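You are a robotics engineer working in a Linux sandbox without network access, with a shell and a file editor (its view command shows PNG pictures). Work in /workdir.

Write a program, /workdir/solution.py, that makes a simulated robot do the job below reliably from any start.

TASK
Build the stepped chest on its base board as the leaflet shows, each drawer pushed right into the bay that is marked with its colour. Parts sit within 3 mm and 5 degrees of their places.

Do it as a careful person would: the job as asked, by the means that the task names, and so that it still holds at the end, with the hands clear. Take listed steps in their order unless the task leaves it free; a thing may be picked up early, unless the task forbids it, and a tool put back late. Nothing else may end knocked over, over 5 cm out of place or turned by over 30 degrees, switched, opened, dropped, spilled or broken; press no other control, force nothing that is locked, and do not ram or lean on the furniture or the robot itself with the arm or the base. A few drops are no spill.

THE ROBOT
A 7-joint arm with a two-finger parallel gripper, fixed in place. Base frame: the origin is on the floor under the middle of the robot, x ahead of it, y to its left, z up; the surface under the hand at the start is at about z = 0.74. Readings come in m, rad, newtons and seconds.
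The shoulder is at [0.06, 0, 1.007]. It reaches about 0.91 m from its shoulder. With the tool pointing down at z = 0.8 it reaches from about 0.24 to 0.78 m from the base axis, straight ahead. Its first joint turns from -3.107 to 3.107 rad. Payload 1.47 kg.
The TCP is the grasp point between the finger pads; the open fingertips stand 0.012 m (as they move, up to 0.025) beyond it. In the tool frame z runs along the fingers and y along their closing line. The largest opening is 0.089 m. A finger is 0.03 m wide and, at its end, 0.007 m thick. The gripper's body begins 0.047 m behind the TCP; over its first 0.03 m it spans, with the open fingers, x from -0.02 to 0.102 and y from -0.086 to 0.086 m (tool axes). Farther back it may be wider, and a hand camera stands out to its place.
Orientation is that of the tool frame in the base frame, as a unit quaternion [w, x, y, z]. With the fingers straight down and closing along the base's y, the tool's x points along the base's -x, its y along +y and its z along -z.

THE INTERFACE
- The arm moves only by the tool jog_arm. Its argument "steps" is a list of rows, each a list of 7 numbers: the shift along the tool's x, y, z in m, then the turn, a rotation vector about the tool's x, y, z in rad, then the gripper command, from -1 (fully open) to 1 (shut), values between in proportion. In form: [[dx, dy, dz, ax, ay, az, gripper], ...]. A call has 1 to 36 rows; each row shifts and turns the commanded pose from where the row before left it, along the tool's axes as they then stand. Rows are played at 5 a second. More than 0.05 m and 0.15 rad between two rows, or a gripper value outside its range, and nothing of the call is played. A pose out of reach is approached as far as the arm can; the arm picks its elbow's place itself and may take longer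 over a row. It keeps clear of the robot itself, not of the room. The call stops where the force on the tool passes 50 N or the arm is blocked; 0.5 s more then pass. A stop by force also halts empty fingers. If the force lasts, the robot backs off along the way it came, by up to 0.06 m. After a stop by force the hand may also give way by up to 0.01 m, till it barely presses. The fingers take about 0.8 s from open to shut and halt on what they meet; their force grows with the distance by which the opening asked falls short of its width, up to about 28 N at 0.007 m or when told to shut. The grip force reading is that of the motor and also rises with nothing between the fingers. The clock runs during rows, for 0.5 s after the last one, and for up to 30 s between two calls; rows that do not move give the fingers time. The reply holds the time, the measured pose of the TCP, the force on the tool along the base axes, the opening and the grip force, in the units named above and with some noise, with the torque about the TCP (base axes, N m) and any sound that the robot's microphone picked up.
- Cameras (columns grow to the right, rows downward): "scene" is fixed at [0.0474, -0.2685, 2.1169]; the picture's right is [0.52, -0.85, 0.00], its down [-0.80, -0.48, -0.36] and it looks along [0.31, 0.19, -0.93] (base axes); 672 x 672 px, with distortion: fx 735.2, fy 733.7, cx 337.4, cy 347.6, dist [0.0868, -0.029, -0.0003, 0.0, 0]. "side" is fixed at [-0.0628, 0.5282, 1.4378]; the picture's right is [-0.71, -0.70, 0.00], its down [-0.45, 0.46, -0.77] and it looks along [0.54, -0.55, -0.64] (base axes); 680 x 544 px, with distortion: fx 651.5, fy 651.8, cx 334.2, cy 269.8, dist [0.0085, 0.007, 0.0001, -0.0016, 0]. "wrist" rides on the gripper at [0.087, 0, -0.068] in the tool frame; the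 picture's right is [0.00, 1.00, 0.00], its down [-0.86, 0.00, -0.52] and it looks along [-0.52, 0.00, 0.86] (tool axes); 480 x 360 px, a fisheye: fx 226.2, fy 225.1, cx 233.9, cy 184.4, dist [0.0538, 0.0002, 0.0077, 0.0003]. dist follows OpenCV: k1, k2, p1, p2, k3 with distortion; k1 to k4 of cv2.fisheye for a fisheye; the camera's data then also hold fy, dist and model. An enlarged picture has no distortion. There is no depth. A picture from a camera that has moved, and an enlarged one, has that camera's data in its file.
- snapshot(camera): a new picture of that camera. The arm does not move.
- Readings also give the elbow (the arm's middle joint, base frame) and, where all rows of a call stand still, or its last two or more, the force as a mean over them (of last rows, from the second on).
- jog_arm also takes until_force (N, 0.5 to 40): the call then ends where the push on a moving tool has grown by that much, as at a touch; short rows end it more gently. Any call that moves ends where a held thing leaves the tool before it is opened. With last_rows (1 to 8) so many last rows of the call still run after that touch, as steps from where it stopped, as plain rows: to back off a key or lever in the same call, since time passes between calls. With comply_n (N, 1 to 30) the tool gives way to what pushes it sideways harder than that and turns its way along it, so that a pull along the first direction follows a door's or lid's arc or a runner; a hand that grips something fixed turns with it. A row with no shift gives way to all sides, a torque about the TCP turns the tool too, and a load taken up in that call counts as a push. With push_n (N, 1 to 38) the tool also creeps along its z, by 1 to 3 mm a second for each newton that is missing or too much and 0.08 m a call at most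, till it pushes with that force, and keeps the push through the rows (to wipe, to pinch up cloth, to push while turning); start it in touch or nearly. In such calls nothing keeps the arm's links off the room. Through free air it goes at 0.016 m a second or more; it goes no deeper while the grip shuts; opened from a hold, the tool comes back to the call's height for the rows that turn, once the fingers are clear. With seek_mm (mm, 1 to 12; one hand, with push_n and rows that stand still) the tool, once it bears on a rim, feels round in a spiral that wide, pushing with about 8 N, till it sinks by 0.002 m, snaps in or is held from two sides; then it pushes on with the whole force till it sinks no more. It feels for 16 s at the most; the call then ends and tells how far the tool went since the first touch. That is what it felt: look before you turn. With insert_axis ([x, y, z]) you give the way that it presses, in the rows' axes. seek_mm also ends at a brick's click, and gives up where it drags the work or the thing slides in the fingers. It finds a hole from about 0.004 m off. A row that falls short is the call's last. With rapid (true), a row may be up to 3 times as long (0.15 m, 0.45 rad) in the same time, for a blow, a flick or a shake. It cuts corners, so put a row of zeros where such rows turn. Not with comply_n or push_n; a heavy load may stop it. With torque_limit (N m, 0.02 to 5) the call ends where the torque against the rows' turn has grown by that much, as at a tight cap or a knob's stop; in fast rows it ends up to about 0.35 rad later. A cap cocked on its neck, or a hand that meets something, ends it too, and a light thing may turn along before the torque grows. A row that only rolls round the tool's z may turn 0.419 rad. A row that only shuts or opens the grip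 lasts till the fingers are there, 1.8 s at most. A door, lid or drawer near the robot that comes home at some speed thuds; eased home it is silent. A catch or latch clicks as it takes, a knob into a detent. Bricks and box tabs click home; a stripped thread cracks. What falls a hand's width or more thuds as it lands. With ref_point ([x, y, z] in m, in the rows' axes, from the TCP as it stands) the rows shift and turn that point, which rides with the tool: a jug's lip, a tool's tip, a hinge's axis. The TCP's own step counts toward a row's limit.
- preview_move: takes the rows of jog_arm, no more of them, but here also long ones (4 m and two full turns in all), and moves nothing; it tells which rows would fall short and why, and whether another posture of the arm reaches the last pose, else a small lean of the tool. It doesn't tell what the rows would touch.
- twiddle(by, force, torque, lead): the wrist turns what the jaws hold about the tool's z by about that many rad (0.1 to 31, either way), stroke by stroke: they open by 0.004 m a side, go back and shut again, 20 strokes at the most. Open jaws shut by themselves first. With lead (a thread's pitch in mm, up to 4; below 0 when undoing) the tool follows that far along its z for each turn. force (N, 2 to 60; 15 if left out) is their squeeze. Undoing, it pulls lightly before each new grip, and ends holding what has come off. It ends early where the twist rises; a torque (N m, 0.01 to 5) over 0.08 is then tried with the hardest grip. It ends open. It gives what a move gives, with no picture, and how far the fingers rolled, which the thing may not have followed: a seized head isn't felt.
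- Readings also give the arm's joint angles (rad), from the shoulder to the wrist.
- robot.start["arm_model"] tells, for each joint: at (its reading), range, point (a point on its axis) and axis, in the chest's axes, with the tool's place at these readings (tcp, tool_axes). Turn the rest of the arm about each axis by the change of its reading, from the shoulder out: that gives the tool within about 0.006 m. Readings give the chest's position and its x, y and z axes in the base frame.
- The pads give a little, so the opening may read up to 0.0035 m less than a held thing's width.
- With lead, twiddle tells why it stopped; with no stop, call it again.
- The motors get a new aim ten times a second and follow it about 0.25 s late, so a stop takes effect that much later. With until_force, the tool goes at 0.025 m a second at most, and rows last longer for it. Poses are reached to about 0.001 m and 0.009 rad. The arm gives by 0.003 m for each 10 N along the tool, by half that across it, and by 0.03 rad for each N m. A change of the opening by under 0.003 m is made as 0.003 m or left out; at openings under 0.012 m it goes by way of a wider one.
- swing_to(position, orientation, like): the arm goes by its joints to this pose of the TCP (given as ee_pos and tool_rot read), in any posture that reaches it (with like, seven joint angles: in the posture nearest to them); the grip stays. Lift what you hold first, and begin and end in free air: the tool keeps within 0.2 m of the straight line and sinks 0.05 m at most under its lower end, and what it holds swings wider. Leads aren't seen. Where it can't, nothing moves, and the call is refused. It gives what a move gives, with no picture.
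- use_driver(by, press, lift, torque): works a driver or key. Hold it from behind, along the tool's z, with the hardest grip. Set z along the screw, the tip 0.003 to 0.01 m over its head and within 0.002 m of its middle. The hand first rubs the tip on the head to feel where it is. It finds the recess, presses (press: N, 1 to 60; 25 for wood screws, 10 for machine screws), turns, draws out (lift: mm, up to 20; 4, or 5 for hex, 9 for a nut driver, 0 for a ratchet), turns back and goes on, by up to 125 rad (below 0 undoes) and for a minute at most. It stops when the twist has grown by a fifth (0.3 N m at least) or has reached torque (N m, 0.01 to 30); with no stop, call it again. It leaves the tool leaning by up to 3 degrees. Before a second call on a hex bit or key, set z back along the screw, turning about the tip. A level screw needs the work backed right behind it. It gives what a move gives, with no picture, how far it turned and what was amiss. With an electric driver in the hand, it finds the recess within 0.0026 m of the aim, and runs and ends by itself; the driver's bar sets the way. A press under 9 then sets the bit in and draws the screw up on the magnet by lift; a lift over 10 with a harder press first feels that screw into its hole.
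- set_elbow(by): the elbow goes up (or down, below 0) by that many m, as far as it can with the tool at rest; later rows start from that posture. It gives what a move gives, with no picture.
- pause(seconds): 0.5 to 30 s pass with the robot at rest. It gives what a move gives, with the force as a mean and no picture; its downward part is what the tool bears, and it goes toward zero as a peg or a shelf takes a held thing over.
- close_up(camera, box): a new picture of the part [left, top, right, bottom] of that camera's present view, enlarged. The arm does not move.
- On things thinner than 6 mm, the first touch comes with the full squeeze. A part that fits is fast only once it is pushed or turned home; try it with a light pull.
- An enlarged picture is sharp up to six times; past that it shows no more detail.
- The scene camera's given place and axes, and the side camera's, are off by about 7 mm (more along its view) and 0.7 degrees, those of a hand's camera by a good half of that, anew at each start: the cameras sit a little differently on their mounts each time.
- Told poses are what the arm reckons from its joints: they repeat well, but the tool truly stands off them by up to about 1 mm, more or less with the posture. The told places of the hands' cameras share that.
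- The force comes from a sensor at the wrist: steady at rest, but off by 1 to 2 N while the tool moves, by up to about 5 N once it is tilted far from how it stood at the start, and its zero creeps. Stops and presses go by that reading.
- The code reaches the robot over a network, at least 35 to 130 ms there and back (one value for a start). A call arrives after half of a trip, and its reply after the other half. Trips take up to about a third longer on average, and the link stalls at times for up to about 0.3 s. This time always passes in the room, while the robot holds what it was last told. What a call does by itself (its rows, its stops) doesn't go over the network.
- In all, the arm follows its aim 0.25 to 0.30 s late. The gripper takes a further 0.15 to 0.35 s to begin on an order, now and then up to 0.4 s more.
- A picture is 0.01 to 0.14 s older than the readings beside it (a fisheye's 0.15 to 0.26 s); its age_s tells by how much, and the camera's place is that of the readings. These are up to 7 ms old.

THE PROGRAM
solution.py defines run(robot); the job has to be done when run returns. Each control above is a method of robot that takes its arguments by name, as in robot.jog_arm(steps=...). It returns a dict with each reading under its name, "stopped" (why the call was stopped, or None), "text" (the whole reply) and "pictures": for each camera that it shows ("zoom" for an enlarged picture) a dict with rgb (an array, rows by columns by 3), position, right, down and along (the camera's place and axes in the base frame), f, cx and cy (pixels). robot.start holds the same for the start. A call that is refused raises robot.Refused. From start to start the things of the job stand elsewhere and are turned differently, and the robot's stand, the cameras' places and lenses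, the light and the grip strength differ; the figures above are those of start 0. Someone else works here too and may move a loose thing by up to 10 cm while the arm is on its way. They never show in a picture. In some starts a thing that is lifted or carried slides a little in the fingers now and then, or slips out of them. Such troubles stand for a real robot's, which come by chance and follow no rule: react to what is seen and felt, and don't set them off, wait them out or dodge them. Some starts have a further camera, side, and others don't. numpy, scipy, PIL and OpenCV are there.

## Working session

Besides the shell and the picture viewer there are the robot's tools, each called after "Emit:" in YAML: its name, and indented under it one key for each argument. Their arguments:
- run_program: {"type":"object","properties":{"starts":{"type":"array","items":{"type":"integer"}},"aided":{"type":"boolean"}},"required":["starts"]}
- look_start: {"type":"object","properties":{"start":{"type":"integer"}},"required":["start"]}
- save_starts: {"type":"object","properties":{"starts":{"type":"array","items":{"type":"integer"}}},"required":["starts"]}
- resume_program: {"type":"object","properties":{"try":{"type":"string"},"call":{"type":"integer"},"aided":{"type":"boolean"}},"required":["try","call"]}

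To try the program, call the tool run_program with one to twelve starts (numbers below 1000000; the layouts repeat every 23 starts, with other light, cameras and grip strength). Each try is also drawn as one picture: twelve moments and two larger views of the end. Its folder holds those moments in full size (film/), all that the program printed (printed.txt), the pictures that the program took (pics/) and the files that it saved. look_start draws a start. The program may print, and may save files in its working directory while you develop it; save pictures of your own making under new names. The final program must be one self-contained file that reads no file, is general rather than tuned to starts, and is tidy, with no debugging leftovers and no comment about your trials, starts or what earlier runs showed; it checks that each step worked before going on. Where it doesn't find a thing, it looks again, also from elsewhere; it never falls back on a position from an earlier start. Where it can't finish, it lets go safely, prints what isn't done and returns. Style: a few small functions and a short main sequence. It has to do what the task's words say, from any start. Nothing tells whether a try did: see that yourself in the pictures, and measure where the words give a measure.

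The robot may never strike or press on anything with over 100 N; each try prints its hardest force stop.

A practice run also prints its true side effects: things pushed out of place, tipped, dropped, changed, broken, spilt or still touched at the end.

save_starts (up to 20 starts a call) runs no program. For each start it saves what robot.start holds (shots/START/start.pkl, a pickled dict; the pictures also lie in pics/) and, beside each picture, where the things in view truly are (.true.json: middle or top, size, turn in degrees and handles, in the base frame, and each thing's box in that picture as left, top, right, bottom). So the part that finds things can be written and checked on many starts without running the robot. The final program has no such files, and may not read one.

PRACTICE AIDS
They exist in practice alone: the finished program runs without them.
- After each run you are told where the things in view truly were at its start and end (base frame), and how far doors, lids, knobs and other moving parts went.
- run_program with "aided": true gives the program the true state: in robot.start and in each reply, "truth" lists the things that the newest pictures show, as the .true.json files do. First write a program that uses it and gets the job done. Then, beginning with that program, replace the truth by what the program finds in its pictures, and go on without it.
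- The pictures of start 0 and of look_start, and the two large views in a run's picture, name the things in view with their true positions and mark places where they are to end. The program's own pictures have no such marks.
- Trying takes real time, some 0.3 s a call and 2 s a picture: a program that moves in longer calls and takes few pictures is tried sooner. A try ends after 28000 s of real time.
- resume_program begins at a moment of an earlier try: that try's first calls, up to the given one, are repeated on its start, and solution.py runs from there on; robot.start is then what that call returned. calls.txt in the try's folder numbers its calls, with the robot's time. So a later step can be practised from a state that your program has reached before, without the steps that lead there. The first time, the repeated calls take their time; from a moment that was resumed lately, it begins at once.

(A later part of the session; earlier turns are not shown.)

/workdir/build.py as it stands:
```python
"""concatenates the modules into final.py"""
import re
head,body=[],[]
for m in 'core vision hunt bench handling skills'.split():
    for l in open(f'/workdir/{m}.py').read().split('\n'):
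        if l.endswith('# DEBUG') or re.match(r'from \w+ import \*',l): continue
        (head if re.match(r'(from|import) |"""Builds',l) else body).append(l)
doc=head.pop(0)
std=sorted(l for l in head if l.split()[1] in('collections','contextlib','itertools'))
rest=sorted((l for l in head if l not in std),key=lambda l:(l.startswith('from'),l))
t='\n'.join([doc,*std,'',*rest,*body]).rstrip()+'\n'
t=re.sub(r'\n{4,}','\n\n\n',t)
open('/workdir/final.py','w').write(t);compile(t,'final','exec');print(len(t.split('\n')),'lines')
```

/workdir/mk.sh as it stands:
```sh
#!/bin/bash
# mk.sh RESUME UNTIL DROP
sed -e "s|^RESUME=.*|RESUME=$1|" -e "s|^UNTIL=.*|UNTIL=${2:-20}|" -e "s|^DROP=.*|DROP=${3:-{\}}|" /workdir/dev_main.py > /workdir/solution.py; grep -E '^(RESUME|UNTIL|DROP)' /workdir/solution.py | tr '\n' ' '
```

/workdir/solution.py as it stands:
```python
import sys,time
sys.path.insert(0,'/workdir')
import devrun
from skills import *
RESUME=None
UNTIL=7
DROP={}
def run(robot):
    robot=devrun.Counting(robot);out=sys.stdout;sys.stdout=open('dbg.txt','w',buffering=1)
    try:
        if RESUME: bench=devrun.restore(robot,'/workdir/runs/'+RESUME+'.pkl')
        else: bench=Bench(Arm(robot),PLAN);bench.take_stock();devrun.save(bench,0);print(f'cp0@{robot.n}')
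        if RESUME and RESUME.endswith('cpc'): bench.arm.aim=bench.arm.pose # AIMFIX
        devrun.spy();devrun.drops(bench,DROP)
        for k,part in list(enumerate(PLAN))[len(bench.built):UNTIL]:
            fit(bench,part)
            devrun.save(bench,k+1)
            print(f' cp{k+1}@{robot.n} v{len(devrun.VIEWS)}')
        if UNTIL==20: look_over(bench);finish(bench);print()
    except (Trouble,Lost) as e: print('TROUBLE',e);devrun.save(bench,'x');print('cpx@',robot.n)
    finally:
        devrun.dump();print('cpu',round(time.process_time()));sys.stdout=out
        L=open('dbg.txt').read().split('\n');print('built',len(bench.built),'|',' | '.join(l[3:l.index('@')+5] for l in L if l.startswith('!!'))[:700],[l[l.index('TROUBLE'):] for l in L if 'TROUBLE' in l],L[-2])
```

```bash
cd /workdir; cat core.py; cat dev_main.py; cat devrun.py
```

```text
"""Builds the stepped chest with the hand camera: find, grip, measure in the hand, fit, check."""
import cv2
import numpy as np
from scipy.optimize import least_squares
from scipy.spatial.transform import Rotation

MM = 1e-3
FULL_OPENING = 88.8


class Trouble(Exception):
    """A step did not work; it may be tried again."""


class Lost(Exception):
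    """The job cannot go on."""


# ---------------------------------------------------------------- poses

def pose(position=(0, 0, 0), rotation=np.eye(3)):
    T = np.eye(4)
    T[:3, :3], T[:3, 3] = rotation, position
    return T


def shift(x=0, y=0, z=0):
    """A translation in millimetres."""
    return pose(np.array([x, y, z]) * MM)


def turn(x=0, y=0, z=0):
    """A rotation by a rotation vector in radians."""
    return pose(rotation=Rotation.from_rotvec([x, y, z]).as_matrix())


def step_pose(step):
    return pose(step[:3]) @ turn(*step[3:6])


def step_between(A, B):
    """Shift and rotation vector that lead from A to B, in A's axes."""
    D = inv(A) @ B
    return np.r_[D[:3, 3], Rotation.from_matrix(D[:3, :3]).as_rotvec()]


def inv(T):
    return pose(-T[:3, :3].T @ T[:3, 3], T[:3, :3].T)


def apply(T, points):
    return np.asarray(points) @ T[:3, :3].T + T[:3, 3]


def unit(vectors):
    return vectors / (np.linalg.norm(vectors, axis=-1, keepdims=True) + 1e-12)


def wrapped(angle):
    return (angle + np.pi) % (2 * np.pi) - np.pi


def heading(T, axis=0):
    return np.arctan2(T[1, axis], T[0, axis])


def hand(camera_side, lean=0.0):
    """Fingers down, the camera towards that azimuth, the wrist leaning towards the camera."""
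    return turn(z=camera_side) @ turn(y=lean) @ turn(x=np.pi)


def tip_length(opening):
    """How far (mm) the fingertips stand beyond the TCP at this opening (mm)."""
    return np.sqrt(55 ** 2 - (opening / 2 - 8.94) ** 2) - 30


def finger_blocks(opening, play=0):
    """The fingers, their links and the gripper's body in the tool frame, from this opening to play mm wider."""
    tip, inner, outer = tip_length(opening), opening / 2 + 0.6, min(opening + play, FULL_OPENING) / 2
    blocks = [(-23, 23, -56, 56, -150, -46)]
    for side in (-1, 1):
        blocks += [(-15, 15, *sorted([side * inner, side * (outer + 8)]), tip - 43, tip),
                   (-9, 9, *sorted([side * inner, side * (outer + 13)]), tip - 43, tip - 7),
                   (-15, 15, *sorted([side * inner, side * (outer + 42)]), -70, tip - 43)]
    return np.array(blocks).reshape(-1, 3, 2) * MM


def hand_blocks(opening, play=0):
    """The whole hand: the fingers, the camera, the box on its other side and the wrist."""
    rest = [(20, 104, -26, 26, -110, -45), (-58, -20, -36, 36, -124, -83), (-50, 50, -50, 50, -330, -122)]
    return np.concatenate([finger_blocks(opening, play), np.reshape(rest, (-1, 3, 2)) * MM])


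def box_corners(bounds):
    return np.array(np.meshgrid(*bounds)).reshape(3, -1).T


def boxes(solids):
    """Middles, axes and half sizes of all blocks in a list of (pose, blocks)."""
    listed = [(apply(T, blocks.mean(2)), np.tile(T[:3, :3].T, (len(blocks), 1, 1)), np.ptp(blocks, axis=2) / 2)
              for T, blocks in solids]
    return [np.concatenate(column) for column in zip(*listed)]


def gap(first, second, enough=20):
    """The least distance (mm, up to enough) between two sets of boxes, by separating axes; below 0 if they overlap."""
    (middle_a, axes_a, half_a), (middle_b, axes_b, half_b) = first, second
    span = (half_a[:, None] @ abs(axes_a)) + (half_b[:, None] @ abs(axes_b))[:, 0]
    i, j = np.nonzero((abs(middle_a[:, None] - middle_b) - span < enough * MM).all(-1))
    a, b = axes_a[i], axes_b[j]
    crossed = np.cross(a[:, :, None], b[:, None]).reshape(-1, 9, 3) + 1e-7
    axes = np.concatenate([a, b, unit(crossed)], 1)
    reach = abs(axes @ a.swapaxes(1, 2)) @ half_a[i, :, None] + abs(axes @ b.swapaxes(1, 2)) @ half_b[j, :, None]
    apart = (abs(axes @ (middle_a[i] - middle_b[j])[..., None]) - reach).max(1)
    return apart.min(initial=enough * MM) / MM


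def sweep(A, B, corners, extra_turns=0):
    """Poses about 20 mm apart along straight lines through the corners, turning from A's attitude to B's on the way."""
    swing = wrapped(heading(B, 1) - heading(A, 1)) + 2 * np.pi * extra_turns
    tilt = step_between(turn(z=swing) @ A, B)[3:]
    along = np.r_[0, np.cumsum(np.linalg.norm(np.diff(corners, axis=0), axis=1) + 1e-6)]
    count = int(max(along[-1] / (20 * MM), abs(swing) / 0.15, np.linalg.norm(tilt) / 0.15)) + 1
    for share in np.arange(count + 1) / count:
        position = [np.interp(share * along[-1], along, values) for values in np.transpose(corners)]
        yield pose(position) @ turn(z=share * swing) @ pose(rotation=A[:3, :3]) @ turn(*share * tilt)


# ---------------------------------------------------------------- the arm

class Arm:
    """Motion in base-frame poses on top of the robot's relative rows."""

    def __init__(self, robot):
        self.robot = robot
        self.model = robot.start["arm_model"]
        self.grip, self.holding = -1.0, 0
        self.dice = np.random.default_rng(0)
        self.read(robot.start, moved_freely=False)

    def read(self, reply, moved_freely=True):
        self.reply = reply
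        w, x, y, z = reply["tool_rot"]
        self.pose = pose(reply["ee_pos"], Rotation.from_quat([x, y, z, w]).as_matrix())
        self.opening = reply["grip_width"] / MM
        if moved_freely:
            lag = step_between(self.pose, self.aim)
            moved_freely = np.linalg.norm(lag[:3]) < 1.5 * MM and np.linalg.norm(lag[3:]) < 0.015
        if not moved_freely:
            self.aim = self.pose
        if self.holding and ("left the tool" in str(reply["stopped"]) or self.opening < self.holding - 3):
            self.holding = 0
            raise Trouble("it slipped out of the fingers")

    def forward(self, joints):
        m, T = self.model, np.eye(4)
        turns = Rotation.from_rotvec(np.array(m["axis"]) * (joints - m["at"])[:, None]).as_matrix()
        for R, point in zip(turns, np.array(m["point"])):
            T = T @ pose(point - R @ point, R)
        return pose(self.reply["chest position"]) @ T @ pose(m["tcp"], np.array(m["tool_axes"]).T)

    def posture(self, T):
        """Joint angles for T that keep clear of the joints' ends, or None if out of reach."""
        def cost(q):
            miss = step_between(self.forward(q), T)
            ends = np.maximum(0, [abs(q[6]) - 2.4, q[3] - 2.65, 0.7 - q[3], abs(q[1]) - 1.3])
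            return np.r_[miss[:3] * 300, miss[3:] * 100, 2 * ends, 0.1 * q[2], 0.1 * q[4]]
        azimuth = np.arctan2(T[1, 3], T[0, 3] - 0.06)
        roll = wrapped(azimuth - heading(T))
        low, high = np.array(self.model["range"]).T
        best = None
        for side in {np.sign(roll) or 1, 1, -1} if abs(roll) > 2.3 else (0,):
            wrist = 2.4 * side if side else roll
            seed = [azimuth - 0.7 * side, 0.2, 0.7 * side, 1.8, 0, 1.2, wrist]
            fit = least_squares(cost, seed, bounds=(low, high), max_nfev=40, ftol=1e-3)
            if best is None or fit.cost < best.cost:
                best = fit
        reached = np.linalg.norm(best.fun[:6]) < 0.3 and 0.62 < best.x[3] < 3
        return best.x if reached else None

    def reaches(self, *poses):
        return all(self.posture(T) is not None for T in poses)

    def rows(self, targets, speed):
        """Rows along straight lines through the targets, speed mm to a row at most."""
        rows, at = [], self.aim
        for target in targets:
            start, step = at, step_between(at, target)
            count = int(max(np.linalg.norm(step[:3]) / MM / speed, np.linalg.norm(step[3:]) / 0.12)) + 1
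            for k in range(1, count + 1):
                following = start @ step_pose(step * k / count)
                rows.append([*map(float, step_between(at, following)), self.grip])
                at = following
        return rows

    def move(self, *targets, speed=30, rest=1, **options):
        """Goes through the targets; returns why it stopped early, or None."""
        rows = self.rows(targets, speed) + [[0] * 6 + [self.grip]] * rest
        for first in range(0, len(rows), 36):
            for row in rows[first:first + 36]:
                self.aim = self.aim @ step_pose(row)
            reply = self.robot.jog_arm(steps=rows[first:first + 36], **options)
            self.read(reply, moved_freely=not reply["stopped"])
            if reply["stopped"]:
                return reply["stopped"]
        return None

    def go(self, *targets, **options):
        """A move through free air that has to arrive."""
        stopped = self.move(*targets, **options)
        miss = step_between(self.pose, targets[-1])
        if stopped or np.linalg.norm(miss[:3]) > 4 * MM or np.linalg.norm(miss[3:]) > 0.04:
            raise Trouble(f"the arm did not arrive ({stopped or 'out of reach'})")

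    def overhead(self, T):
        """The pose above T, clear of the bench and well within reach; above a low pose the hand hangs straight."""
        spoke = T[:2, 3] - [0.06, 0]
        spoke *= np.clip(np.linalg.norm(spoke), 0.33, 0.55) / np.linalg.norm(spoke)
        attitude = T if T[2, 3] > 1.02 else hand(heading(T, 1) + np.pi / 2)
        return pose([0.06 + spoke[0], spoke[1], max(T[2, 3], 1.07)], attitude[:3, :3])

    def travel(self, T):
        """Up, across the bench by the joints, and down to T, warily among the things on the bench."""
        like, above = self.posture(T), self.overhead(T)
        if like is None:
            raise Trouble("a place is out of reach")
        if self.pose[2, 3] < 1.06:
            self.move(shift(z=25) @ self.aim, self.overhead(self.pose), rest=0)
        if self.pose[2, 3] < 1.02:
            self.go(self.overhead(self.pose) @ turn(z=-0.3 * self.reply["joint angles"][6]), rest=2)
        if not self.swing(above, like):
            middle = pose([0.5, 0, 1.12]) @ hand(0)
            if not (self.swing(middle, self.posture(middle)) and self.swing(above, like)):
                raise Trouble("the arm found no way there")
        if T[2, 3] < 0.92:
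            self.go(above @ step_pose(step_between(above, T) * (above[2, 3] - 0.92) / (above[2, 3] - T[2, 3])), rest=0)
            self.go(T, rest=2, until_force=12)
        else:
            self.go(T, rest=2)

    def swing(self, T, like):
        x, y, z, w = Rotation.from_matrix(T[:3, :3]).as_quat()
        try:
            reply = self.robot.swing_to(position=T[:3, 3].tolist(), orientation=[w, x, y, z], like=like.tolist())
        except self.robot.Refused:
            return False
        self.read(reply, moved_freely=False)
        return True

    def can_follow(self, path):
        """Whether the arm gets through these poses from its present posture."""
        path = [self.aim, *path[:-1:len(path) // 30 + 1], path[-1]]
        rows = [[*map(float, step_between(A, B)), self.grip] for A, B in zip(path, path[1:])]
        try:
            text = self.robot.preview_move(steps=rows)["text"]
        except self.robot.Refused as refusal:
            text = f"fall short {refusal}"
        return "fall short" not in text

    def settle(self, T, point, axis):
        """Brings a point of the tool to its place under T, finely so across the axis, unless it touches on the way.
        The arm moves in small steps, so a slight turn about the point gives it other places to reach."""
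        if self.move(T, speed=5, rest=2, until_force=4):
            return
        for attempt in range(14):
            miss, twist = apply(T, point) - apply(self.pose, point), step_between(self.pose, T)[3:]
            miss, slack = miss - axis * (miss @ axis), 1 + attempt / 10
            if np.linalg.norm(twist) < 0.008 * slack:
                if np.linalg.norm(miss) < 0.35 * MM * slack:
                    return
                twist = (twist + self.dice.uniform(-0.004, 0.004, 3)) * (attempt % 3 == 2)
            self.go(pose(miss) @ self.aim @ pose(point) @ turn(*twist) @ pose(-point), rest=2)

    def glide(self, offset, **options):
        """A straight move by this base-frame offset (mm)."""
        return self.move(shift(*offset) @ self.aim, **options)

    def press(self, offset, speed, force):
        """A glide that ends where it meets this force (N); returns whether it did."""
        before = np.array(self.reply["force"])
        stopped = self.glide(offset, speed=speed, rest=2, until_force=force)
        return bool(stopped) or (before - self.reply["force"]) @ unit(offset) > force

    def set_opening(self, opening, wait=True):
        self.grip, self.holding = float(np.clip(1 - 2 * opening / FULL_OPENING, -1, 1)), 0
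        if wait:
            self.move(rest=4)


# ---------------------------------------------------------------- the hand camera

def camera_pose(picture):
    return pose(picture["position"], np.array([picture["right"], picture["down"], picture["along"]]).T)


class View:
    """An enlarged picture with the tool's pose at that moment."""

    def __init__(self, picture, eye):
        self.rgb, self.eye, self.opening = picture["rgb"], eye, eye.arm.opening
        self.f, self.centre = picture["f"], np.array([picture["cx"], picture["cy"]])
        self.told = camera_pose(picture)
        self.smooth = cv2.GaussianBlur(np.sqrt(self.rgb.astype(np.float32)), (0, 0), 0.7)

    @property
    def camera(self):
        return self.told @ self.eye.error

    @property
    def tool(self):
        return self.told @ inv(self.eye.mount)

    def pixels(self, points, camera=None):
        local = apply(inv(self.camera if camera is None else camera), points)
        return local[..., :2] / np.maximum(local[..., 2:], 1e-3) * self.f + self.centre

    def fingers(self):
        return self.tool, finger_blocks(self.opening) + np.array([-1.4, 1.4]) * MM

    def clear(self):
        """1 where the fingers do not fill the picture."""
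        mask = np.ones(self.rgb.shape[:2], np.float32)
        for block in self.fingers()[1]:
            corners = self.pixels(apply(self.tool, box_corners(block)))
            cv2.fillConvexPoly(mask, cv2.convexHull(np.clip(corners, -5000, 5000).astype(np.int32)), 0)
        return mask

    def inside(self, pixels, margin=4):
        return ((pixels > margin) & (pixels < np.array(self.rgb.shape[1::-1]) - 1 - margin)).all(-1)


def sample(image, pixels):
    flat = pixels.reshape(len(pixels), -1, 2).astype(np.float32)
    values = cv2.remap(image, flat, None, cv2.INTER_LINEAR, borderMode=cv2.BORDER_REPLICATE)
    return values.reshape(pixels.shape[:-1] + image.shape[2:])


class Eye:
    """The hand camera: its told place on the tool as a mean of all readings, and that place's error once it is measured."""

    def __init__(self, arm):
        self.arm, self.lens = arm, arm.robot.start["pictures"]["wrist"]
        self.mount, self.readings = inv(arm.pose) @ camera_pose(self.lens), 1
        self.error = np.eye(4)

    def look(self, points, margin=6):
        """An enlarged picture of these base-frame points."""
        local = apply(inv(self.arm.pose @ self.mount @ self.error), points)
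        radius = np.hypot(local[:, 0], local[:, 1]) + 1e-9
        angle = np.arctan2(radius, local[:, 2])
        angle *= 1 + sum(k * angle ** (2 * n + 2) for n, k in enumerate(self.lens["dist"]))
        pixels = local[:, :2] * (angle / radius)[:, None] * self.lens["f"] + [self.lens["cx"], self.lens["cy"]]
        size = np.array(self.lens["rgb"].shape[1::-1])
        low = np.clip(pixels.min(0) - margin, [40, 0], size - [80, 40])
        high = np.clip(pixels.max(0) + margin, low + 40, size - [40, 0])
        reply = self.arm.robot.close_up(camera="wrist", box=[*map(float, low), *map(float, high)])
        view, self.readings = View(reply["pictures"]["zoom"], self), self.readings + 1
        self.mount = self.mount @ step_pose(step_between(self.arm.pose @ self.mount, view.told) / self.readings)
        return view

    def viewpoint(self, point, distance, orientation, angle=0.0):
        """The tool pose from which the point lies that far off, at that angle from the fingers' direction."""
        sight = np.array([-np.sin(angle), 0, np.cos(angle)]) * distance
        return pose(point) @ orientation @ pose(-sight - self.mount[:3, 3])
import sys,time
sys.path.insert(0,'/workdir')
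import devrun
from skills import *
RESUME=None
UNTIL=20
DROP={}
def run(robot):
    robot=devrun.Counting(robot);out=sys.stdout;sys.stdout=open('dbg.txt','w',buffering=1)
    try:
        if RESUME: bench=devrun.restore(robot,'/workdir/runs/'+RESUME+'.pkl')
        else: bench=Bench(Arm(robot),PLAN);bench.take_stock();devrun.save(bench,0);print(f'cp0@{robot.n}')
        if RESUME and RESUME.endswith('cpc'): bench.arm.aim=bench.arm.pose # AIMFIX
        devrun.spy();devrun.drops(bench,DROP)
        for k,part in list(enumerate(PLAN))[len(bench.built):UNTIL]:
            fit(bench,part)
            devrun.save(bench,k+1)
            print(f' cp{k+1}@{robot.n} v{len(devrun.VIEWS)}')
        if UNTIL==20: look_over(bench);finish(bench);print()
    except (Trouble,Lost) as e: print('TROUBLE',e);devrun.save(bench,'x');print('cpx@',robot.n)
    finally:
        devrun.dump();print('cpu',round(time.process_time()));sys.stdout=out
        L=open('dbg.txt').read().split('\n');print('built',len(bench.built),'|',' | '.join(l[3:l.index('@')+5] for l in L if l.startswith('!!'))[:700],[l[l.index('TROUBLE'):] for l in L if 'TROUBLE' in l],L[-2])
"""development hooks: logs every fit with its pictures"""
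import sys,pickle,copy,traceback,time
sys.path.insert(0,'/workdir')
import numpy as np
import core,vision
np.set_printoptions(suppress=True,precision=1,linewidth=200)
TRUTH=[];LOG=[];VIEWS=[];EXTRA=[]
_refine=vision.refine
def refine(views,shape,T,*a,**k):
    o=_refine(views,shape,T,*a,**k)
    if len(views)<=2 or 'examine' in [f.name for f in traceback.extract_stack(limit=3)]:
        ids=[]
        for v in views:
            if not hasattr(v,'nr'): v.nr=len(VIEWS);VIEWS.append(bare(v))
            ids.append(v.nr)
        LOG.append(dict(who=sys._getframe(1).f_code.co_name,ids=ids,shape=shape,T0=T,T=o[0],sup=o[1],a=a,k=k))
    return o
vision.refine=refine
def bare(v):
    w=copy.copy(v);w.smooth=None;w.eye=copy.copy(v.eye);w.eye.arm=None;w.eye.lens=None;return w
def dump():
    P(open('log.pkl','wb')).dump((LOG,VIEWS,EXTRA))
def load(run):
    import glob,cv2
    L,V,X=U(open(glob.glob(f'/workdir/runs/{run}/log.pkl')[0],'rb')).load()
    for v in V+[v for x in X or [] for v in x[2]]: v.smooth=cv2.GaussianBlur(np.sqrt(v.rgb.astype(np.float32)),(0,0),0.7)
    return L,V,X
class Counting:
    def __init__(s,robot,n=0):
        global CALLS;CALLS=open('trace.txt','w');s.__dict__.update(r=robot,n=n,start=robot.start,Refused=robot.Refused)
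    def __getattr__(s,k):
        f=getattr(s.r,k)
        def g(*a,**kw):
            s.n+=1;r=f(*a,**kw)
            if r.get('truth'): TRUTH[:]=r['truth']
            if 'ee_pos' in r and k!='close_up':
                who=[x.name for x in traceback.extract_stack()[-7:-1] if x.name not in('<genexpr>','move','go','g')][-3:]
                CALLS.write(f"{s.n} {k} {'/'.join(who)} p{(np.array(r['ee_pos'])*1e3).round(1)} q{' '.join(f'{x:.2f}' for x in r['joint angles'])} w{r['grip_width']*1e3:.1f} F{np.round(r['force'],1)} {r['stopped'] or ''} {r.get('sound','') or ''}\n");CALLS.flush()
            elif k=='preview_move' and 'fall short' in r['text']: CALLS.write(f"{s.n} {r['text'][:200]}\n")
            return r
        return g
def shapes():
    v=vision
    return [v.BASE,*v.UPRIGHTS.values(),*v.PANELS.values(),v.CREST,v.NARROW_TOP,v.WIDE_TOP,v.SHELF,v.DRAWER,v.UPRIGHT_RACK,v.PANEL_RACK,v.TABLE,v.LEAFLET,v.UNDERLAY,v.TOP_RAILS,v.SHELF_RAILS]
class P(pickle.Pickler):
    def persistent_id(s,o):
        for i,x in enumerate(shapes()):
            if o is x: return i
class U(pickle.Unpickler):
    def persistent_load(s,i): return shapes()[i]
def save(bench,tag):
    import skills
    a=bench.arm
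    st=dict(mount=(bench.eye.mount,bench.eye.readings),error=bench.eye.error,grip=a.grip,aim=a.aim,holding=a.holding,wanted=[skills.PLAN.index(p) for p in bench.wanted],start=dict(a.robot.start),
        extra={k:v for k,v in bench.__dict__.items() if k not in('arm','eye','wanted')})
    st['start']['pictures']={'wrist':st['start']['pictures']['wrist']}
    P(open(f'cp{tag}.pkl','wb')).dump(st)
def restore(robot,path):
    import skills
    st=U(open(path,'rb')).load();now=robot.start;robot.start=st['start']
    b=skills.Bench.__new__(skills.Bench);b.arm=core.Arm(robot);b.eye=core.Eye(b.arm)
    b.arm.read(now,False);b.arm.aim=st['aim'];b.arm.grip=st['grip'];b.arm.holding=st['holding'];b.eye.error=st['error']
    if 'mount' in st: b.eye.mount,b.eye.readings=st['mount']
    b.wanted=[skills.PLAN[i] for i in st['wanted']]
    b.failed=[];b.__dict__.update(st['extra']);return b
def drops(bench,table):
    """practice only: opens the fingers part of the way through a carry; table = {part index: share} or a probability"""
    import handling
    rng=np.random.default_rng(int(abs(bench.chest[0,3])*1e7))
    if not isinstance(table,dict): table={k:rng.uniform(0,1) for k in range(20) if rng.uniform()<table}
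    arm=bench.arm;go=arm.go
    def dropping(*path,**kw):
        k=len(bench.built)
        if sys._getframe(1).f_code.co_name=='carry' and k in table:
            go(*path[:1+int(table.pop(k)*(len(path)-1))],rest=0)
            arm.set_opening(arm.opening+10);arm.set_opening(0)
            raise core.Trouble('DROPPED')
        return go(*path,**kw)
    arm.go=dropping

def spy():
    """aided practice: prints the in-hand estimate against the truth"""
    import handling
    mh=handling.measure_held
    def m(bench,trust):
        h=mh(bench,trust);name,shape,_=bench.load
        T=bench.arm.pose@h;c=core.apply(T,shape.middle)
        ts=[t for t in TRUTH if np.linalg.norm(np.array(t['centre'])-c)<.02]
        if ts:
            t=min(ts,key=lambda t:np.linalg.norm(np.array(t['centre'])-c))
            print('<',((np.array(t['centre'])-c)@bench.chest[:3,:3]*1e3).round(1),'tilt',t.get('tilt'),round(np.degrees(np.arccos(abs(T[2,2]))),1),'>',end=' ')
        return h
    handling.measure_held=m
```

```bash
cd /workdir; cat handling.py
```

```text
from bench import *


# ---------------------------------------------------------------- gripping

Grasp = namedtuple("Grasp", "pose width")
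PLAY = 12
GAINS = []  # DEBUG
NUDGES = ((0, 0), (0, 0), (0, 1), (0, -1), (1.4, 0), (-1.4, 0),
          (1.4, 1.2), (-1.4, -1.2), (1.4, -1.2), (-1.4, 1.2), (2.8, 0), (-2.8, 0))
LEVEL_FORCES = (1.6, 2.2)  # N; little more would tip the carcass
CLEARLY, FAINTLY = 1.7, 0.9  # the gain in evidence that a slide needs to be believed
SLIDES = ((0.94, ([0], (-3, 1, 5), np.linspace(-0.2, 0.2, 5))),
          (0.87, (range(-12, 13, 6), (-4, 2, 8), np.linspace(-0.15, 0.15, 4))),
          (0.7, ((-6, 0, 6), (0, 6), np.linspace(-0.55, 0.55, 12))))


def pinch(at, depth, width, camera_side, lean=0.0):
    """A grasp from above whose fingers cross the point at (mm) and end depth beyond it."""
    return Grasp(shift(*at) @ hand(camera_side, lean) @ shift(z=depth - tip_length(width)), width)


def corner_pinch(at, width, camera_side, lean):
    """A grasp that has the fingertips' corners away from the camera at that point (mm)."""
    return Grasp(shift(*at) @ hand(camera_side, lean) @ shift(15, 0, -tip_length(width)), width)


def rising(T):
    """The steepest way up in the plane of the pads, with the tool at T."""
    return unit([0, 0, 1] - T[2, 1] * T[:3, 1])


def can_grasp(bench, T, grasp, but=None):
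    """Whether the hand has room and reach to come down to this grasp on a part at T."""
    P, blocks, obstacles = T @ grasp.pose, hand_blocks(grasp.width, PLAY), boxes(bench.solids(but))
    if P[2, 2] > -0.35 or abs(P[2, 1]) > 0.8 or gap(boxes([(P, blocks)]), obstacles) < 0:
        return False
    if any((abs(step_between(P, Q)) < np.repeat([8 * MM, 0.1], 3)).all() for Q in bench.failed):
        return False
    above = shift(*rising(P) * 50) @ P
    high = bench.arm.overhead(above)
    path = [shift(*rising(P) * 25) @ P, *sweep(above, high, [above[:3, 3], high[:3, 3]])]
    return gap(boxes([(Q, blocks) for Q in path]), obstacles) > 0 and bench.arm.reaches(P, above)


def deepest(tip, blocks, obstacles):
    """How far (mm) the hand can go on along its fingers from the pose tip."""
    depth = 0
    for step in (1.5, 11, 5.5, 2.8, 1.4, 0.7, 0.35):
        if gap(boxes([(tip @ shift(z=depth + step), blocks)]), obstacles) > 0.3:
            depth += step
        elif not depth:
            break
    return depth


def grasps_on(shape, T, solids):
    """Grasps across the shape's handles that the hand has room for with the part at T, the firmest first."""
    obstacles, weight, found = boxes(solids + [(T, shape.blocks)]), np.ptp(shape.blocks[0], axis=1).prod() / MM ** 3, []
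    for block, axis in shape.handles:
        bounds, size = shape.blocks[block], np.ptp(shape.blocks[block], axis=1) / MM
        width, blocks = size[axis], hand_blocks(size[axis], PLAY)
        if width > FULL_OPENING - 6 or abs(T[2, axis]) > 0.75:
            continue
        face = box_corners([np.linspace(*bounds[k], 50) if k != axis else bounds[k].mean() for k in range(3)])
        down = unit(T[2, axis] * np.eye(3)[axis] - T[2, :3])
        for closing, lean in product((np.eye(3)[axis], -np.eye(3)[axis]), np.arange(-1.2, 1.21, 0.2)):
            frame = pose(bounds.mean(1), np.c_[np.cross(closing, down), closing, down]) @ turn(y=lean)
            points, middle = apply(inv(frame), face)[:, ::2] / MM, apply(inv(frame), shape.middle)[::2] / MM
            for across in np.linspace(points[:, 0].min() - 10, points[:, 0].max() + 10, 15):
                under = points[abs(points[:, 0] - across) < 14.5]
                tip = frame @ shift(across, 0, under[:, 1].min() - tip_length(width))
                most = deepest(T @ tip, blocks, obstacles)
                for depth in {most, min(most, 10)}:
                    patch = under[under[:, 1] < under[:, 1].min() + depth]
                    if len(patch) / len(face) * size.prod() / width > 8:
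                        spread = np.linalg.norm(patch - patch.mean(0), axis=1).mean()
                        firmness = spread / (1 + weight * np.linalg.norm(patch.mean(0) - middle) / 4e6)
                        found.append((min(firmness, 5) * (1 - 0.15 * abs(lean)), Grasp(tip @ shift(z=depth), width)))
    return [grasp for _, grasp in sorted(found, key=lambda entry: -entry[0])]


def grip(bench, thing, T, grasp, lift):
    """Looks closely at the thing, which lies at T, grips it and lifts it; fingertips that end near the mat feel for it."""
    arm = bench.arm
    up, upright = rising(T @ grasp.pose), abs(T[2, :3]) > 0.7
    bench.failed.append(T @ grasp.pose)
    arm.set_opening(grasp.width + PLAY, wait=False)
    arm.travel(shift(*up * 50) @ T @ grasp.pose)
    view = bench.eye.look(apply(T, thing.shape.corners), 10)
    spread = np.r_[np.where(upright, 0.5, 3), np.where(upright, 20, 1)]
    guesses = [shift(*(T @ grasp.pose)[:3, 1] * aside) @ T for aside in (0, 2.5, -2.5)]
    T, support = best_of(refine([view], thing.shape, P, spread, blockers=bench.solids(thing)) for P in guesses)
    print(f"{thing.name[:9]} {support:.2f}", end=" ")  # DEBUG
    if support < 0.42:
        raise Trouble("it is not where it was")
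    bench.forget(thing)
    arm.go(shift(*up * 30) @ T @ grasp.pose, rest=0)
    arm.move(T @ grasp.pose, speed=10, until_force=8)
    if np.linalg.norm((arm.pose - T @ grasp.pose)[:3, 3]) > 3 * MM:
        raise Trouble("the fingers met something")
    if gap(boxes([(arm.pose, finger_blocks(grasp.width))]), boxes(bench.solids()[:1])) < 2:
        arm.set_opening(grasp.width + 5)
        arm.press((0, 0, -3), 1, 2)
    arm.set_opening(grasp.width - 8)
    if abs(arm.opening - grasp.width) > 0.8: print(f"w{arm.opening - grasp.width:.1f}", end=" ")  # DEBUG
    if abs(arm.opening - grasp.width) > 2.5:
        raise Trouble("the fingers did not close on it")
    bench.failed.pop()
    arm.holding = arm.opening
    along_pads = step_between(arm.pose, T @ grasp.pose) * (1, 0, 1, 0, 1, 0)
    bench.load = thing._replace(pose=step_pose(along_pads) @ inv(grasp.pose))
    arm.go(shift(*up * lift) @ arm.aim, speed=10, rest=0, until_force=15)


def let_go(arm, away):
    arm.set_opening(arm.opening + 8)
    arm.glide(away, speed=10, rest=2)


# ---------------------------------------------------------------- carrying and putting in

def routes(bench, T):
    """Tool paths that take the held part clear of everything to the tool pose T, low and short ones first.
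    With each, whether it turns the hand the long way round, which unwinds the wrist."""
    arm, (_, shape, held) = bench.arm, bench.load
    obstacles, blocks, middle = boxes(bench.solids()), hand_blocks(arm.opening), pose(apply(held, shape.middle))
    A, B = arm.aim @ middle, T @ middle
    start, end, options, blocked = A[:3, 3], B[:3, 3], [], set()
    sway = np.arctan2(end[1], end[0]) - np.arctan2(start[1], start[0])
    unwinding = 1 if arm.reply["joint angles"][6] + sway > wrapped(heading(B, 1) - heading(A, 1)) else -1
    vias = [(start + end) / 2] + [apply(bench.chest, np.array([x, y, 0]) * MM)
                                  for x in range(-300, 301, 50) for y in range(-130, 171, 50)]
    for via, rise, hop, long_way in product(vias, np.arange(0, 0.22, 0.02), (0, 0.03, 0.07), (False, True)):
        low = start[2] + rise
        high = max(low, end[2]) + hop
        risk = sum(np.linalg.norm((via - point)[:2]) * (1 + 8 * (height - bench.floor))
                   for point, height in ((start, low), (end, high)))
        corners = [(*start[:2], low), (*via[:2], low), (*via[:2], high), (*end[:2], high)]
        options.append((risk + 4 * (high - start[2]) + 0.4 * long_way, corners, long_way))
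    for _, corners, long_way in sorted(options, key=lambda option: option[0]):
        path = []
        for P in sweep(A, B, corners, unwinding * long_way):
            path.append(P @ inv(middle))
            cell = tuple(np.rint(P[:3] * [4, 4, 4, 70]).flat)
            if cell in blocked or gap(boxes([(path[-1], blocks), (path[-1] @ held, shape.blocks)]), obstacles) < 11:
                blocked.add(cell)
                break
        else:
            yield long_way, path + [T]


def carry(bench, T):
    tries = {False: 0, True: 0}
    import time; t = time.process_time()  # DEBUG
    for long_way, path in routes(bench, T):
        tries[long_way] += 1
        if tries[long_way] <= 4 and bench.arm.can_follow(path):
            print(f"c{len(path)}h{(path[0] - bench.arm.aim)[2, 3] * 1e3:.0f}" + "long" * long_way + f"t{time.process_time() - t:.0f}" * (time.process_time() - t > 2), end=" ")  # DEBUG
            return bench.arm.go(*path, rest=2)
        if min(tries.values()) >= 4:
            break
    print("carry high", end=" ")  # DEBUG
    bench.arm.travel(T)


def measure_held(bench, gain):
    """Looks how the part lies in the hand and returns its pose in the tool frame. It may have sunk or turned between
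    the pads; a slide to the side is rarer, and has to show more clearly."""
    _, shape, held = bench.load
    view = bench.eye.look(apply(bench.arm.pose @ held, shape.corners), 14)
    pivot = np.clip(apply(inv(held), [0, 0, 15 * MM]), shape.corners.min(0), shape.corners.max(0))
    known, across, down = view.tool @ held, view.tool[:3, 1], -rising(view.tool)
    pads = pose(apply(known, pivot), np.c_[np.cross(across, down), across, down])
    _, closing, sinking = abs(inv(pads) @ known)[:3, :3] > 0.7

    def fitted(T, play, reaches=(1.5, 1, 0.7, 0.5, 0.5)):
        spread = np.r_[np.select([closing, sinking], [0.5, play], min(play, 1)), np.where(closing, 10 * play, 4 + 4 * play)]
        T, support = refine([view], shape, T, spread, reaches, bench.solids(), pivot)
        sideways = apply(inv(pads) @ T, pivot)[X] / MM
        return T, evidence(view, shape, T, bench.solids()) - min(0.07 * sideways ** 2, 2.5), support
    T, merit, support = fitted(known, 0.6)
    print(f"held {support:.2f}", end=" ")  # DEBUG
    for enough, slides in SLIDES:
        if support < enough:
            starts = [pads @ shift(x, 0, z) @ turn(y=tilt) @ inv(pads) @ known for x, z, tilt in product(*slides)]
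            rough = sorted((fitted(P, 4, (4, 3, 2, 1.2)) for P in starts), key=lambda fit: -fit[1])
            slid = best_of(fitted(fit[0], 2) for fit in rough[:4])
            GAINS.append((merit, slid[1]))  # DEBUG
            if slid[1] > merit + gain:
                T, merit, support = slid
                print(f"SLID {support:.2f} g{GAINS[-1][1] - GAINS[-1][0]:.1f}", step_between(known, T) * 1e3, end=" ")  # DEBUG
    return inv(view.tool) @ T


def measure_guides(bench, guides, point):
    """How far the things that guide the held part stand off their places, at that base-frame point."""
    view = bench.eye.look(point + box_corners([(-42, 42)] * 2 + [(-12, 12)]) * MM, 0)
    offsets, weights = [np.zeros(3)], [0.1]
    for guide in guides:
        blockers = [(view.tool @ bench.load.pose, bench.load.shape.blocks)] + bench.solids(guide)
        T, support = refine([view], guide.shape, guide.pose, (0.7, 0.7, 0.5, 3, 3, 6), (2, 1.2, 0.7, 0.5, 0.5), blockers)
        offsets.append(apply(T @ inv(guide.pose), point) - point)
        weights.append(support)
    return pose(np.average(offsets, axis=0, weights=weights))


def line_up(bench, stand, mouth, lead, way):
    """Brings the held part from the stand to the mouth, and looks there whether it has slid meanwhile; if it seems so,
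    it is measured anew at the stand, against a plainer background. Returns its pose in the hand."""
    arm = bench.arm
    for last in (False, False, True):
        held = bench.load.pose
        arm.go(shift(*way * 8) @ mouth @ inv(held), rest=0)
        arm.settle(mouth @ inv(held), apply(held, lead), way)
        if last or np.linalg.norm(apply(measure_held(bench, CLEARLY), lead) - apply(held, lead)) < 0.8 * MM:
            return held
        print("again", end=" ")  # DEBUG
        arm.go(shift(*way * 8) @ arm.aim, stand @ inv(held), speed=15, rest=2)
        bench.load = bench.load._replace(pose=measure_held(bench, FAINTLY))


def insert(bench, place, guides, axis, lead, entry, stop, aside=(0, 0, 0)):
    """Moves the held part in against the axis until it is stop (mm) short of its place.
    Its point lead meets the guides entry (mm) short of the place; it is first measured that far aside from there."""
    arm, axis = bench.arm, np.array(axis)
    way, lead, tail = place[:3, :3] @ axis, np.array(lead) * MM, (lead + axis * (entry - stop)) * MM
    mouth, stand = apply(place @ shift(*axis * entry), lead), place @ shift(*axis * (entry + 14) + aside)
    gentle, firm = (5, 10) if abs(way[2]) > 0.5 else LEVEL_FORCES
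    carry(bench, stand @ inv(bench.load.pose))
    for attempt, nudge in enumerate(NUDGES):
        held, closing = measure_held(bench, FAINTLY if attempt == 1 else CLEARLY), arm.pose[:3, 1]
        bench.load = bench.load._replace(pose=held)
        goal = shift(*np.dot(nudge, [np.cross(way, closing), closing])) @ measure_guides(bench, guides, mouth) @ place
        room = gap(boxes([(goal @ shift(*axis * stop) @ inv(held), hand_blocks(arm.opening))]), boxes(bench.solids()))
        if room < -1: print(f"room {room:.1f}", end=" ")  # DEBUG
        if guides and room < -4:
            raise Trouble("it lies wrongly in the hand")
        held = line_up(bench, stand, goal @ shift(*axis * (entry + 2)), lead, way)

        def to_go(point, short):
            return (apply(goal, point) - apply(arm.pose @ held, point)) / MM + way * short
        if not arm.press(way * (to_go(lead, max(entry - 5, stop)) @ way), 1.5, gentle):
            for _ in range(3):
                if not arm.press(to_go(tail, stop), 4, firm):
                    break
        left = -to_go(lead, stop) @ way
        if left > 2 or arm.reply["stopped"]: print(f"left {left:.1f}", *[np.round(arm.reply["force"])] * bool(arm.reply["stopped"]), end=" ")  # DEBUG
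        if left < np.clip(entry / 2 + 1, 4.8, 10) or not guides:
            return
        arm.glide(way * (to_go(lead, entry + 8) @ way), speed=5)
        arm.go(stand @ inv(held), speed=15, rest=2)
    raise Trouble("it did not go in")


# ---------------------------------------------------------------- putting a part right

def is_free(bench, thing, T, margin):
    return gap(boxes([(T, thing.shape.blocks)]), boxes(bench.solids(thing)[1:])) > margin


def on_the_mat(bench, thing, attitudes):
    """Poses with these attitudes on free places of the mat, the nearest places first."""
    near = sorted(bench.spots, key=lambda spot: np.linalg.norm(spot - bench.arm.pose[:3, 3])
                  + 3 * max(0, 0.45 - np.linalg.norm(spot[:2])))
    for spot, R in product(near, attitudes):
        lowest = apply(R, thing.shape.corners)[:, 2].min()
        T = pose(spot - [*apply(R, thing.shape.middle)[:2], lowest], R[:3, :3])
        if is_free(bench, thing, T, 15) and not bench.in_the_way(thing.shape, T):
            yield T


def stands(bench, thing):
    """Free places where such a part can wait the right way up: a slot of its rack, its rails, or for a drawer the mat."""
    shape = thing.shape
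    if shape is DRAWER:
        return on_the_mat(bench, thing, [turn(z=heading(bench.chest))])
    homes = [home.pose for home in bench.homes if home.shape is shape or {home.name, thing.name} <= set(UPRIGHTS)]
    return (T for home in homes if is_free(bench, thing, home, -1)
            for T in shape.turned(home, (X, Y, Z) if shape.twins and shape is not CREST else (Z,)))


def across_the_rack(bench, thing, R):
    """Poses in which a flat part lies across the panels' rack, so that the fingers can reach below it."""
    for _, rack, P in bench.fixtures:
        for x, yaw in product((-105, -70, -35, 0, 35, 70, 105), (-np.pi / 2, np.pi / 2)) if rack is PANEL_RACK else ():
            T = P @ shift(x, 0, rack.plan_z + thing.shape.size[Y]) @ turn(z=yaw) @ R @ pose(-thing.shape.middle)
            if is_free(bench, thing, shift(z=10) @ T, 8):
                yield T


def layovers(bench, thing, ends):
    """Lists of poses from which one more grasp brings the thing to one of the ends."""
    shape = thing.shape
    for axis in (X, Y) if shape is DRAWER else [np.ptp(shape.blocks[0], axis=1).argmin()]:
        for down in [np.eye(3)[axis]] + [-np.eye(3)[axis]] * (shape is not DRAWER or axis == X):
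            R = pose(rotation=Rotation.align_vectors([0, 0, -1], down)[0].as_matrix())
            sites = [(0, on_the_mat(bench, thing, [turn(z=yaw) @ R for yaw in np.arange(0, 6.2, np.pi / 6)]))]
            sites += [(25, across_the_rack(bench, thing, R))] * (shape is CREST or shape in PANELS.values())
            for height, places in sites:
                lying = pose([0, 0, bench.floor + height * MM - apply(R, shape.corners)[:, 2].min()]) @ R
                onward = list(islice((grasp for grasp in grasps_on(shape, lying, bench.solids()[:1])
                                      if any(can_grasp(bench, T, grasp, thing) for T in ends)), 4))
                if onward:
                    handy = (T for T in places if any(can_grasp(bench, T, grasp, thing) for grasp in onward))
                    yield list(islice(handy, 12))


def set_down(bench, T):
    """Puts the held part down at T, in a rack's slot, on the rails or on the mat, and looks how it lies."""
    name, shape, _ = bench.load
    up, corners, sunk, guides, aside = T[2, :3], apply(T, shape.corners), 0, [], np.zeros(3)
    lowest = shape.middle / MM - up * np.ptp(corners[:, 2]) / MM / 2
    for rack in bench.fixtures:
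        if rack.shape in (UPRIGHT_RACK, PANEL_RACK) and abs(up[Z]) > 0.9 and rests_on(rack, Thing(name, shape, T)):
            sunk, (x, y) = rack.shape.plan_z - (corners[:, 2].min() - bench.floor) / MM, shape.blocks[0, :2, 1] / MM + 0.5
            guides = [Thing("slot", Shape(ring(-x, x, -y, y, lowest[2] + sunk * up[2]), [(0,) * 6]), T)]
            aside[Y] = -30 * np.sign(T[:2, Y] @ T[:2, 3]) * (rack.shape is PANEL_RACK)
    insert(bench, T, guides, up, lowest, sunk, -1.5, aside)
    let_go(bench.arm, rising(bench.arm.pose) * 50)
    bench.last_seen = corners.mean(0)
    bench.examine(name, shape, T)


def plan_drag(bench, thing):
    """A pose for the shut fingertips on top of the thing, and the level move (mm) that gives it the most room."""
    _, shape, T = thing
    blocks, options = hand_blocks(0), []
    obstacles, itself = boxes(bench.solids(thing)[1:]), boxes([(T, shape.blocks)])
    for yaw, length in product(np.arange(0, 6.2, np.pi / 8), (30, 60, 90, 120)):
        move = turn(z=yaw)[:3, 0] * length
        gaps = [gap(boxes([(shift(*move * share) @ T, shape.blocks)]), obstacles, 40) for share in np.linspace(0, 1, 7)]
        middle = apply(shift(*move) @ T, shape.middle)
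        astray = min(np.linalg.norm((middle - spot)[:2]) for spot in bench.spots) / MM
        if min(gaps) > min(gaps[0], 0) - 1.5:
            options.append((gaps[-1] - astray / 3 - length / 10, move))
    for _, move in sorted(options, key=lambda option: -option[0]):
        for ahead, side in product((0.2, 0.35, 0), np.arange(0, 6.2, np.pi / 6)):
            spot = apply(T, shape.middle) + unit(move) * ahead * np.ptp(apply(T, shape.corners) @ unit(move))
            tip = pose([*spot[:2], apply(T, shape.corners)[:, 2].max() + 2 * MM]) @ hand(side) @ shift(z=-tip_length(0))
            tip = tip @ shift(z=deepest(tip, blocks, itself))
            path = [(shift(*move * share) @ tip, blocks) for share in np.linspace(0, 1, 7)]
            if can_grasp(bench, np.eye(4), Grasp(tip, 0), thing) and gap(boxes(path), obstacles) > 1:
                return tip, move
    raise Lost("it lies where the hand cannot get at it")


def drag(bench, thing):
    """Draws a part into the open under the fingertips."""
    arm, (tip, move) = bench.arm, plan_drag(bench, thing)
    print("\n  drag", move.round(), end=" ")  # DEBUG
    bench.forget(thing)
    bench.failed.append(tip)
    arm.set_opening(0, wait=False)
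    arm.travel(shift(z=25) @ tip)
    arm.move(shift(z=-8) @ tip, speed=3, until_force=3)
    arm.move(shift(*move) @ arm.aim, speed=6, push_n=4)
    bench.last_seen = arm.pose[:3, 3]
    arm.glide((0, 0, 30), speed=10)
    arm.set_opening(FULL_OPENING, wait=False)


def plan_restage(bench, thing, grasps):
    """A grasp and a place that bring the thing to a stand, or one step nearer to that.
    If grasps are given, it is a stand where one of them can take it."""
    ends = list(islice((T for T in stands(bench, thing) if not grasps
                        or any(can_grasp(bench, P, grasp, thing) for grasp in grasps for P in thing.shape.alike(T))), 8))
    handles = grasps_on(thing.shape, thing.pose, bench.solids(thing))
    for places in chain([ends], layovers(bench, thing, ends)):
        for handle in handles:
            fitting = (T for T in places if can_grasp(bench, T, handle, thing))
            for T in islice(fitting, 1):
                if can_grasp(bench, thing.pose, handle, thing):
                    return handle, T
    return None, None


def restage(bench, thing, grasps=()):
    handle, T = plan_restage(bench, thing, grasps)
    if not handle:
        drag(bench, thing)
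        raise Trouble("it had to be drawn into the open")
    print(f"\n  restage w{handle.width:.0f} lean {np.arccos(-(thing.pose @ handle.pose)[2, 2]):.2f} {np.arccos(-(T @ handle.pose)[2, 2]):.2f} to", apply(inv(bench.chest) @ T, thing.shape.middle).round(3) * 1e3, T[2, :3].round(), f"@{bench.arm.robot.n}", end=" ")  # DEBUG
    grip(bench, thing, thing.pose, handle, 30)
    set_down(bench, T)


def take(bench, part, place, grasps, lift):
    """Grips such a part with the first of the grasps that the hand has room for, after putting it right if need be.
    Parts that lie in the way of the work are dealt with first."""
    for _ in range(6):
        things = bench.find(part.name)
        things = [thing for thing in bench.stock if bench.in_the_way(thing.shape, thing.pose)][:1] or things
        if things[0].name != part.name:
            restage(bench, things[0])
            continue
        for thing in things:
            for T, grasp in product(sorted(part.shape.alike(thing.pose), key=lambda T: -np.trace(inv(T) @ place)), grasps):
                if T[2, 2] > 0.9 and can_grasp(bench, T, grasp, thing):
                    return grip(bench, thing, T, grasp, lift)
        restage(bench, things[0], grasps)
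    raise Trouble("the hand cannot get at it")


def unload(bench, neatly):
    """Puts the held part back where such parts wait, or else on the mat: as it is held now, or with the hand straight."""
    arm, held = bench.arm, bench.load.pose
    attitudes = [[turn(z=yaw) @ pose(rotation=(T @ held)[:3, :3]) for yaw in (0, 1.5, -1.5)]
                 for T in (arm.pose, hand(heading(arm.pose, 1) + np.pi / 2))]
    bare = (shift(z=rise) @ T for rise, some in product((0, 6, 15), attitudes) for T in on_the_mat(bench, bench.load, some))
    for T in chain(stands(bench, bench.load) if neatly else [], bare):
        if can_grasp(bench, T, Grasp(inv(held), arm.opening)):
            return set_down(bench, T)
    raise Lost("there is no place to put it down")
```

```bash
cd /workdir; ./mk.sh None 20; python3 build.py; python3 lint.py; awk 'length>124{print FILENAME": "FNR": "length}' final.py
```

```text
RESUME=None UNTIL=20 DROP={} 1792 lines
undefined ['reason', 'refusal']
unused ['_', '__init__']
[]
['        print(f"Stopped: {reason}.")', '        print("Not done:", ", ".join(part.name for part in bench.wanted) or "the last check of the drawers")']
```

Emit:
run_program:
  starts: [39,42]
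  aided: true

```text
start 39: the program ran to its end; ended at 1635 s after 896 calls; force stops 0; side effects: none; picture: runs/049_start39/film.png
truly, at the start (base frame, m): tall end upright middle [0.716, 0.047, 0.819], turned -77.0 degrees; tall inner upright middle [0.739, -0.052, 0.819], turned -77.0 degrees; medium upright middle [0.704, 0.094, 0.797], turned -77.0 degrees; short upright middle [0.727, -0.001, 0.775], turned -77.0 degrees; tall back panel middle [0.666, -0.437, 0.807], turned -88.0 degrees; medium back panel middle [0.664, -0.367, 0.787], turned -88.0 degrees; short back panel middle [0.668, -0.507, 0.775], turned -88.0 degrees; wide top board middle [0.408, 0.15, 0.764], turned -83.0 degrees; narrow top board middle [0.42, 0.047, 0.764], turned -83.0 degrees; narrow top board middle [0.431, -0.045, 0.764], turned -83.0 degrees; crest strip middle [0.669, -0.577, 0.77], turned -88.0 degrees; blue chest drawer middle [0.556, -0.42, 0.758], turned -98.0 degrees; shelf board middle [0.529, 0.272, 0.763], turned -91.0 degrees; blue chest drawer middle [0.422, -0.32, 0.758], turned -169.0 degrees; shelf board middle [0.527, 0.187, 0.763], turned -91.0 degrees; blue chest drawer middle [0.434, -0.545, 0.758], turned -84.0 degrees
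truly, at the end (base frame, m): tall end upright middle [0.566, -0.044, 0.819], turned -90.0 degrees; tall inner upright middle [0.566, -0.103, 0.819], turned -90.0 degrees; medium upright middle [0.566, -0.16, 0.797], turned -90.0 degrees; short upright middle [0.566, -0.215, 0.775], turned -90.0 degrees; tall back panel middle [0.603, -0.072, 0.821], turned 90.0 degrees; medium back panel middle [0.603, -0.129, 0.799], turned 90.0 degrees; short back panel middle [0.603, -0.186, 0.777], turned 89.0 degrees; wide top board middle [0.566, -0.072, 0.888], turned -90.0 degrees; narrow top board middle [0.566, -0.192, 0.8], turned -90.0 degrees; narrow top board middle [0.566, -0.135, 0.844], turned -91.0 degrees; crest strip middle [0.594, -0.072, 0.9], turned -90.0 degrees; blue chest drawer middle [0.555, -0.072, 0.776], turned -90.0 degrees; shelf board middle [0.561, -0.073, 0.843], turned -90.0 degrees; blue chest drawer middle [0.555, -0.072, 0.864], turned -90.0 degrees; shelf board middle [0.562, -0.129, 0.799], turned -90.0 degrees; blue chest drawer middle [0.554, -0.072, 0.82], turned -90.0 degrees
/workdir/devrun.py:91: RuntimeWarning: invalid value encountered in arccos
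  print('<',((np.array(t['centre'])-c)@bench.chest[:3,:3]*1e3).round(1),'tilt',t.get('tilt'),round(np.degrees(np.arccos(abs(T[2,2]))),1),'>',end=' ')
built 20 | medium back panel: it slipped out of the fingers @185  | medium back panel: the fingers did not close on it @225  | medium back panel: it slipped out of the fingers @275  | crest strip: it lies wrongly in the hand @811  [] cpu 168

start 42: the program ran to its end; ended at 1110 s after 600 calls; force stops 0; side effects: none; picture: runs/049_start42/film.png
truly, at the start (base frame, m): tall end upright middle [0.692, 0.076, 0.819], turned -103.0 degrees; tall inner upright middle [0.67, -0.023, 0.819], turned -103.0 degrees; medium upright middle [0.703, 0.123, 0.797], turned -103.0 degrees; short upright middle [0.681, 0.027, 0.775], turned -103.0 degrees; tall back panel middle [0.557, -0.413, 0.807], turned -90.0 degrees; medium back panel middle [0.558, -0.343, 0.787], turned -90.0 degrees; short back panel middle [0.557, -0.483, 0.775], turned -90.0 degrees; wide top board middle [0.282, 0.29, 0.764], turned -80.0 degrees; narrow top board middle [0.3, 0.188, 0.764], turned -80.0 degrees; narrow top board middle [0.316, 0.096, 0.764], turned -80.0 degrees; crest strip middle [0.556, -0.553, 0.77], turned -90.0 degrees; blue chest drawer middle [0.453, -0.427, 0.758], turned -96.0 degrees; shelf board middle [0.552, 0.237, 0.763], turned -109.0 degrees; blue chest drawer middle [0.336, -0.348, 0.758], turned -93.0 degrees; shelf board middle [0.524, 0.156, 0.763], turned -109.0 degrees; blue chest drawer middle [0.336, -0.525, 0.758], turned 24.0 degrees
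truly, at the end (base frame, m): tall end upright middle [0.466, -0.044, 0.819], turned -90.0 degrees; tall inner upright middle [0.466, -0.103, 0.819], turned -90.0 degrees; medium upright middle [0.466, -0.16, 0.797], turned -90.0 degrees; short upright middle [0.465, -0.215, 0.775], turned -90.0 degrees; tall back panel middle [0.503, -0.072, 0.821], turned -90.0 degrees; medium back panel middle [0.503, -0.129, 0.799], turned -90.0 degrees; short back panel middle [0.502, -0.186, 0.777], turned -91.0 degrees; wide top board middle [0.466, -0.073, 0.888], turned -90.0 degrees; narrow top board middle [0.466, -0.135, 0.844], turned -91.0 degrees; narrow top board middle [0.466, -0.192, 0.8], turned -90.0 degrees; crest strip middle [0.494, -0.072, 0.9], turned -89.0 degrees; blue chest drawer middle [0.455, -0.073, 0.82], turned -90.0 degrees; shelf board middle [0.461, -0.072, 0.799], turned -89.0 degrees; blue chest drawer middle [0.455, -0.073, 0.864], turned -90.0 degrees; shelf board middle [0.46, -0.072, 0.843], turned -90.0 degrees; blue chest drawer middle [0.454, -0.073, 0.776], turned -90.0 degrees
/workdir/devrun.py:91: RuntimeWarning: invalid value encountered in arccos
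  print('<',((np.array(t['centre'])-c)@bench.chest[:3,:3]*1e3).round(1),'tilt',t.get('tilt'),round(np.degrees(np.arccos(abs(T[2,2]))),1),'>',end=' ')
built 20 |  ['TROUBLE the arm did not arrive (out of reach)'] cpu 96
```

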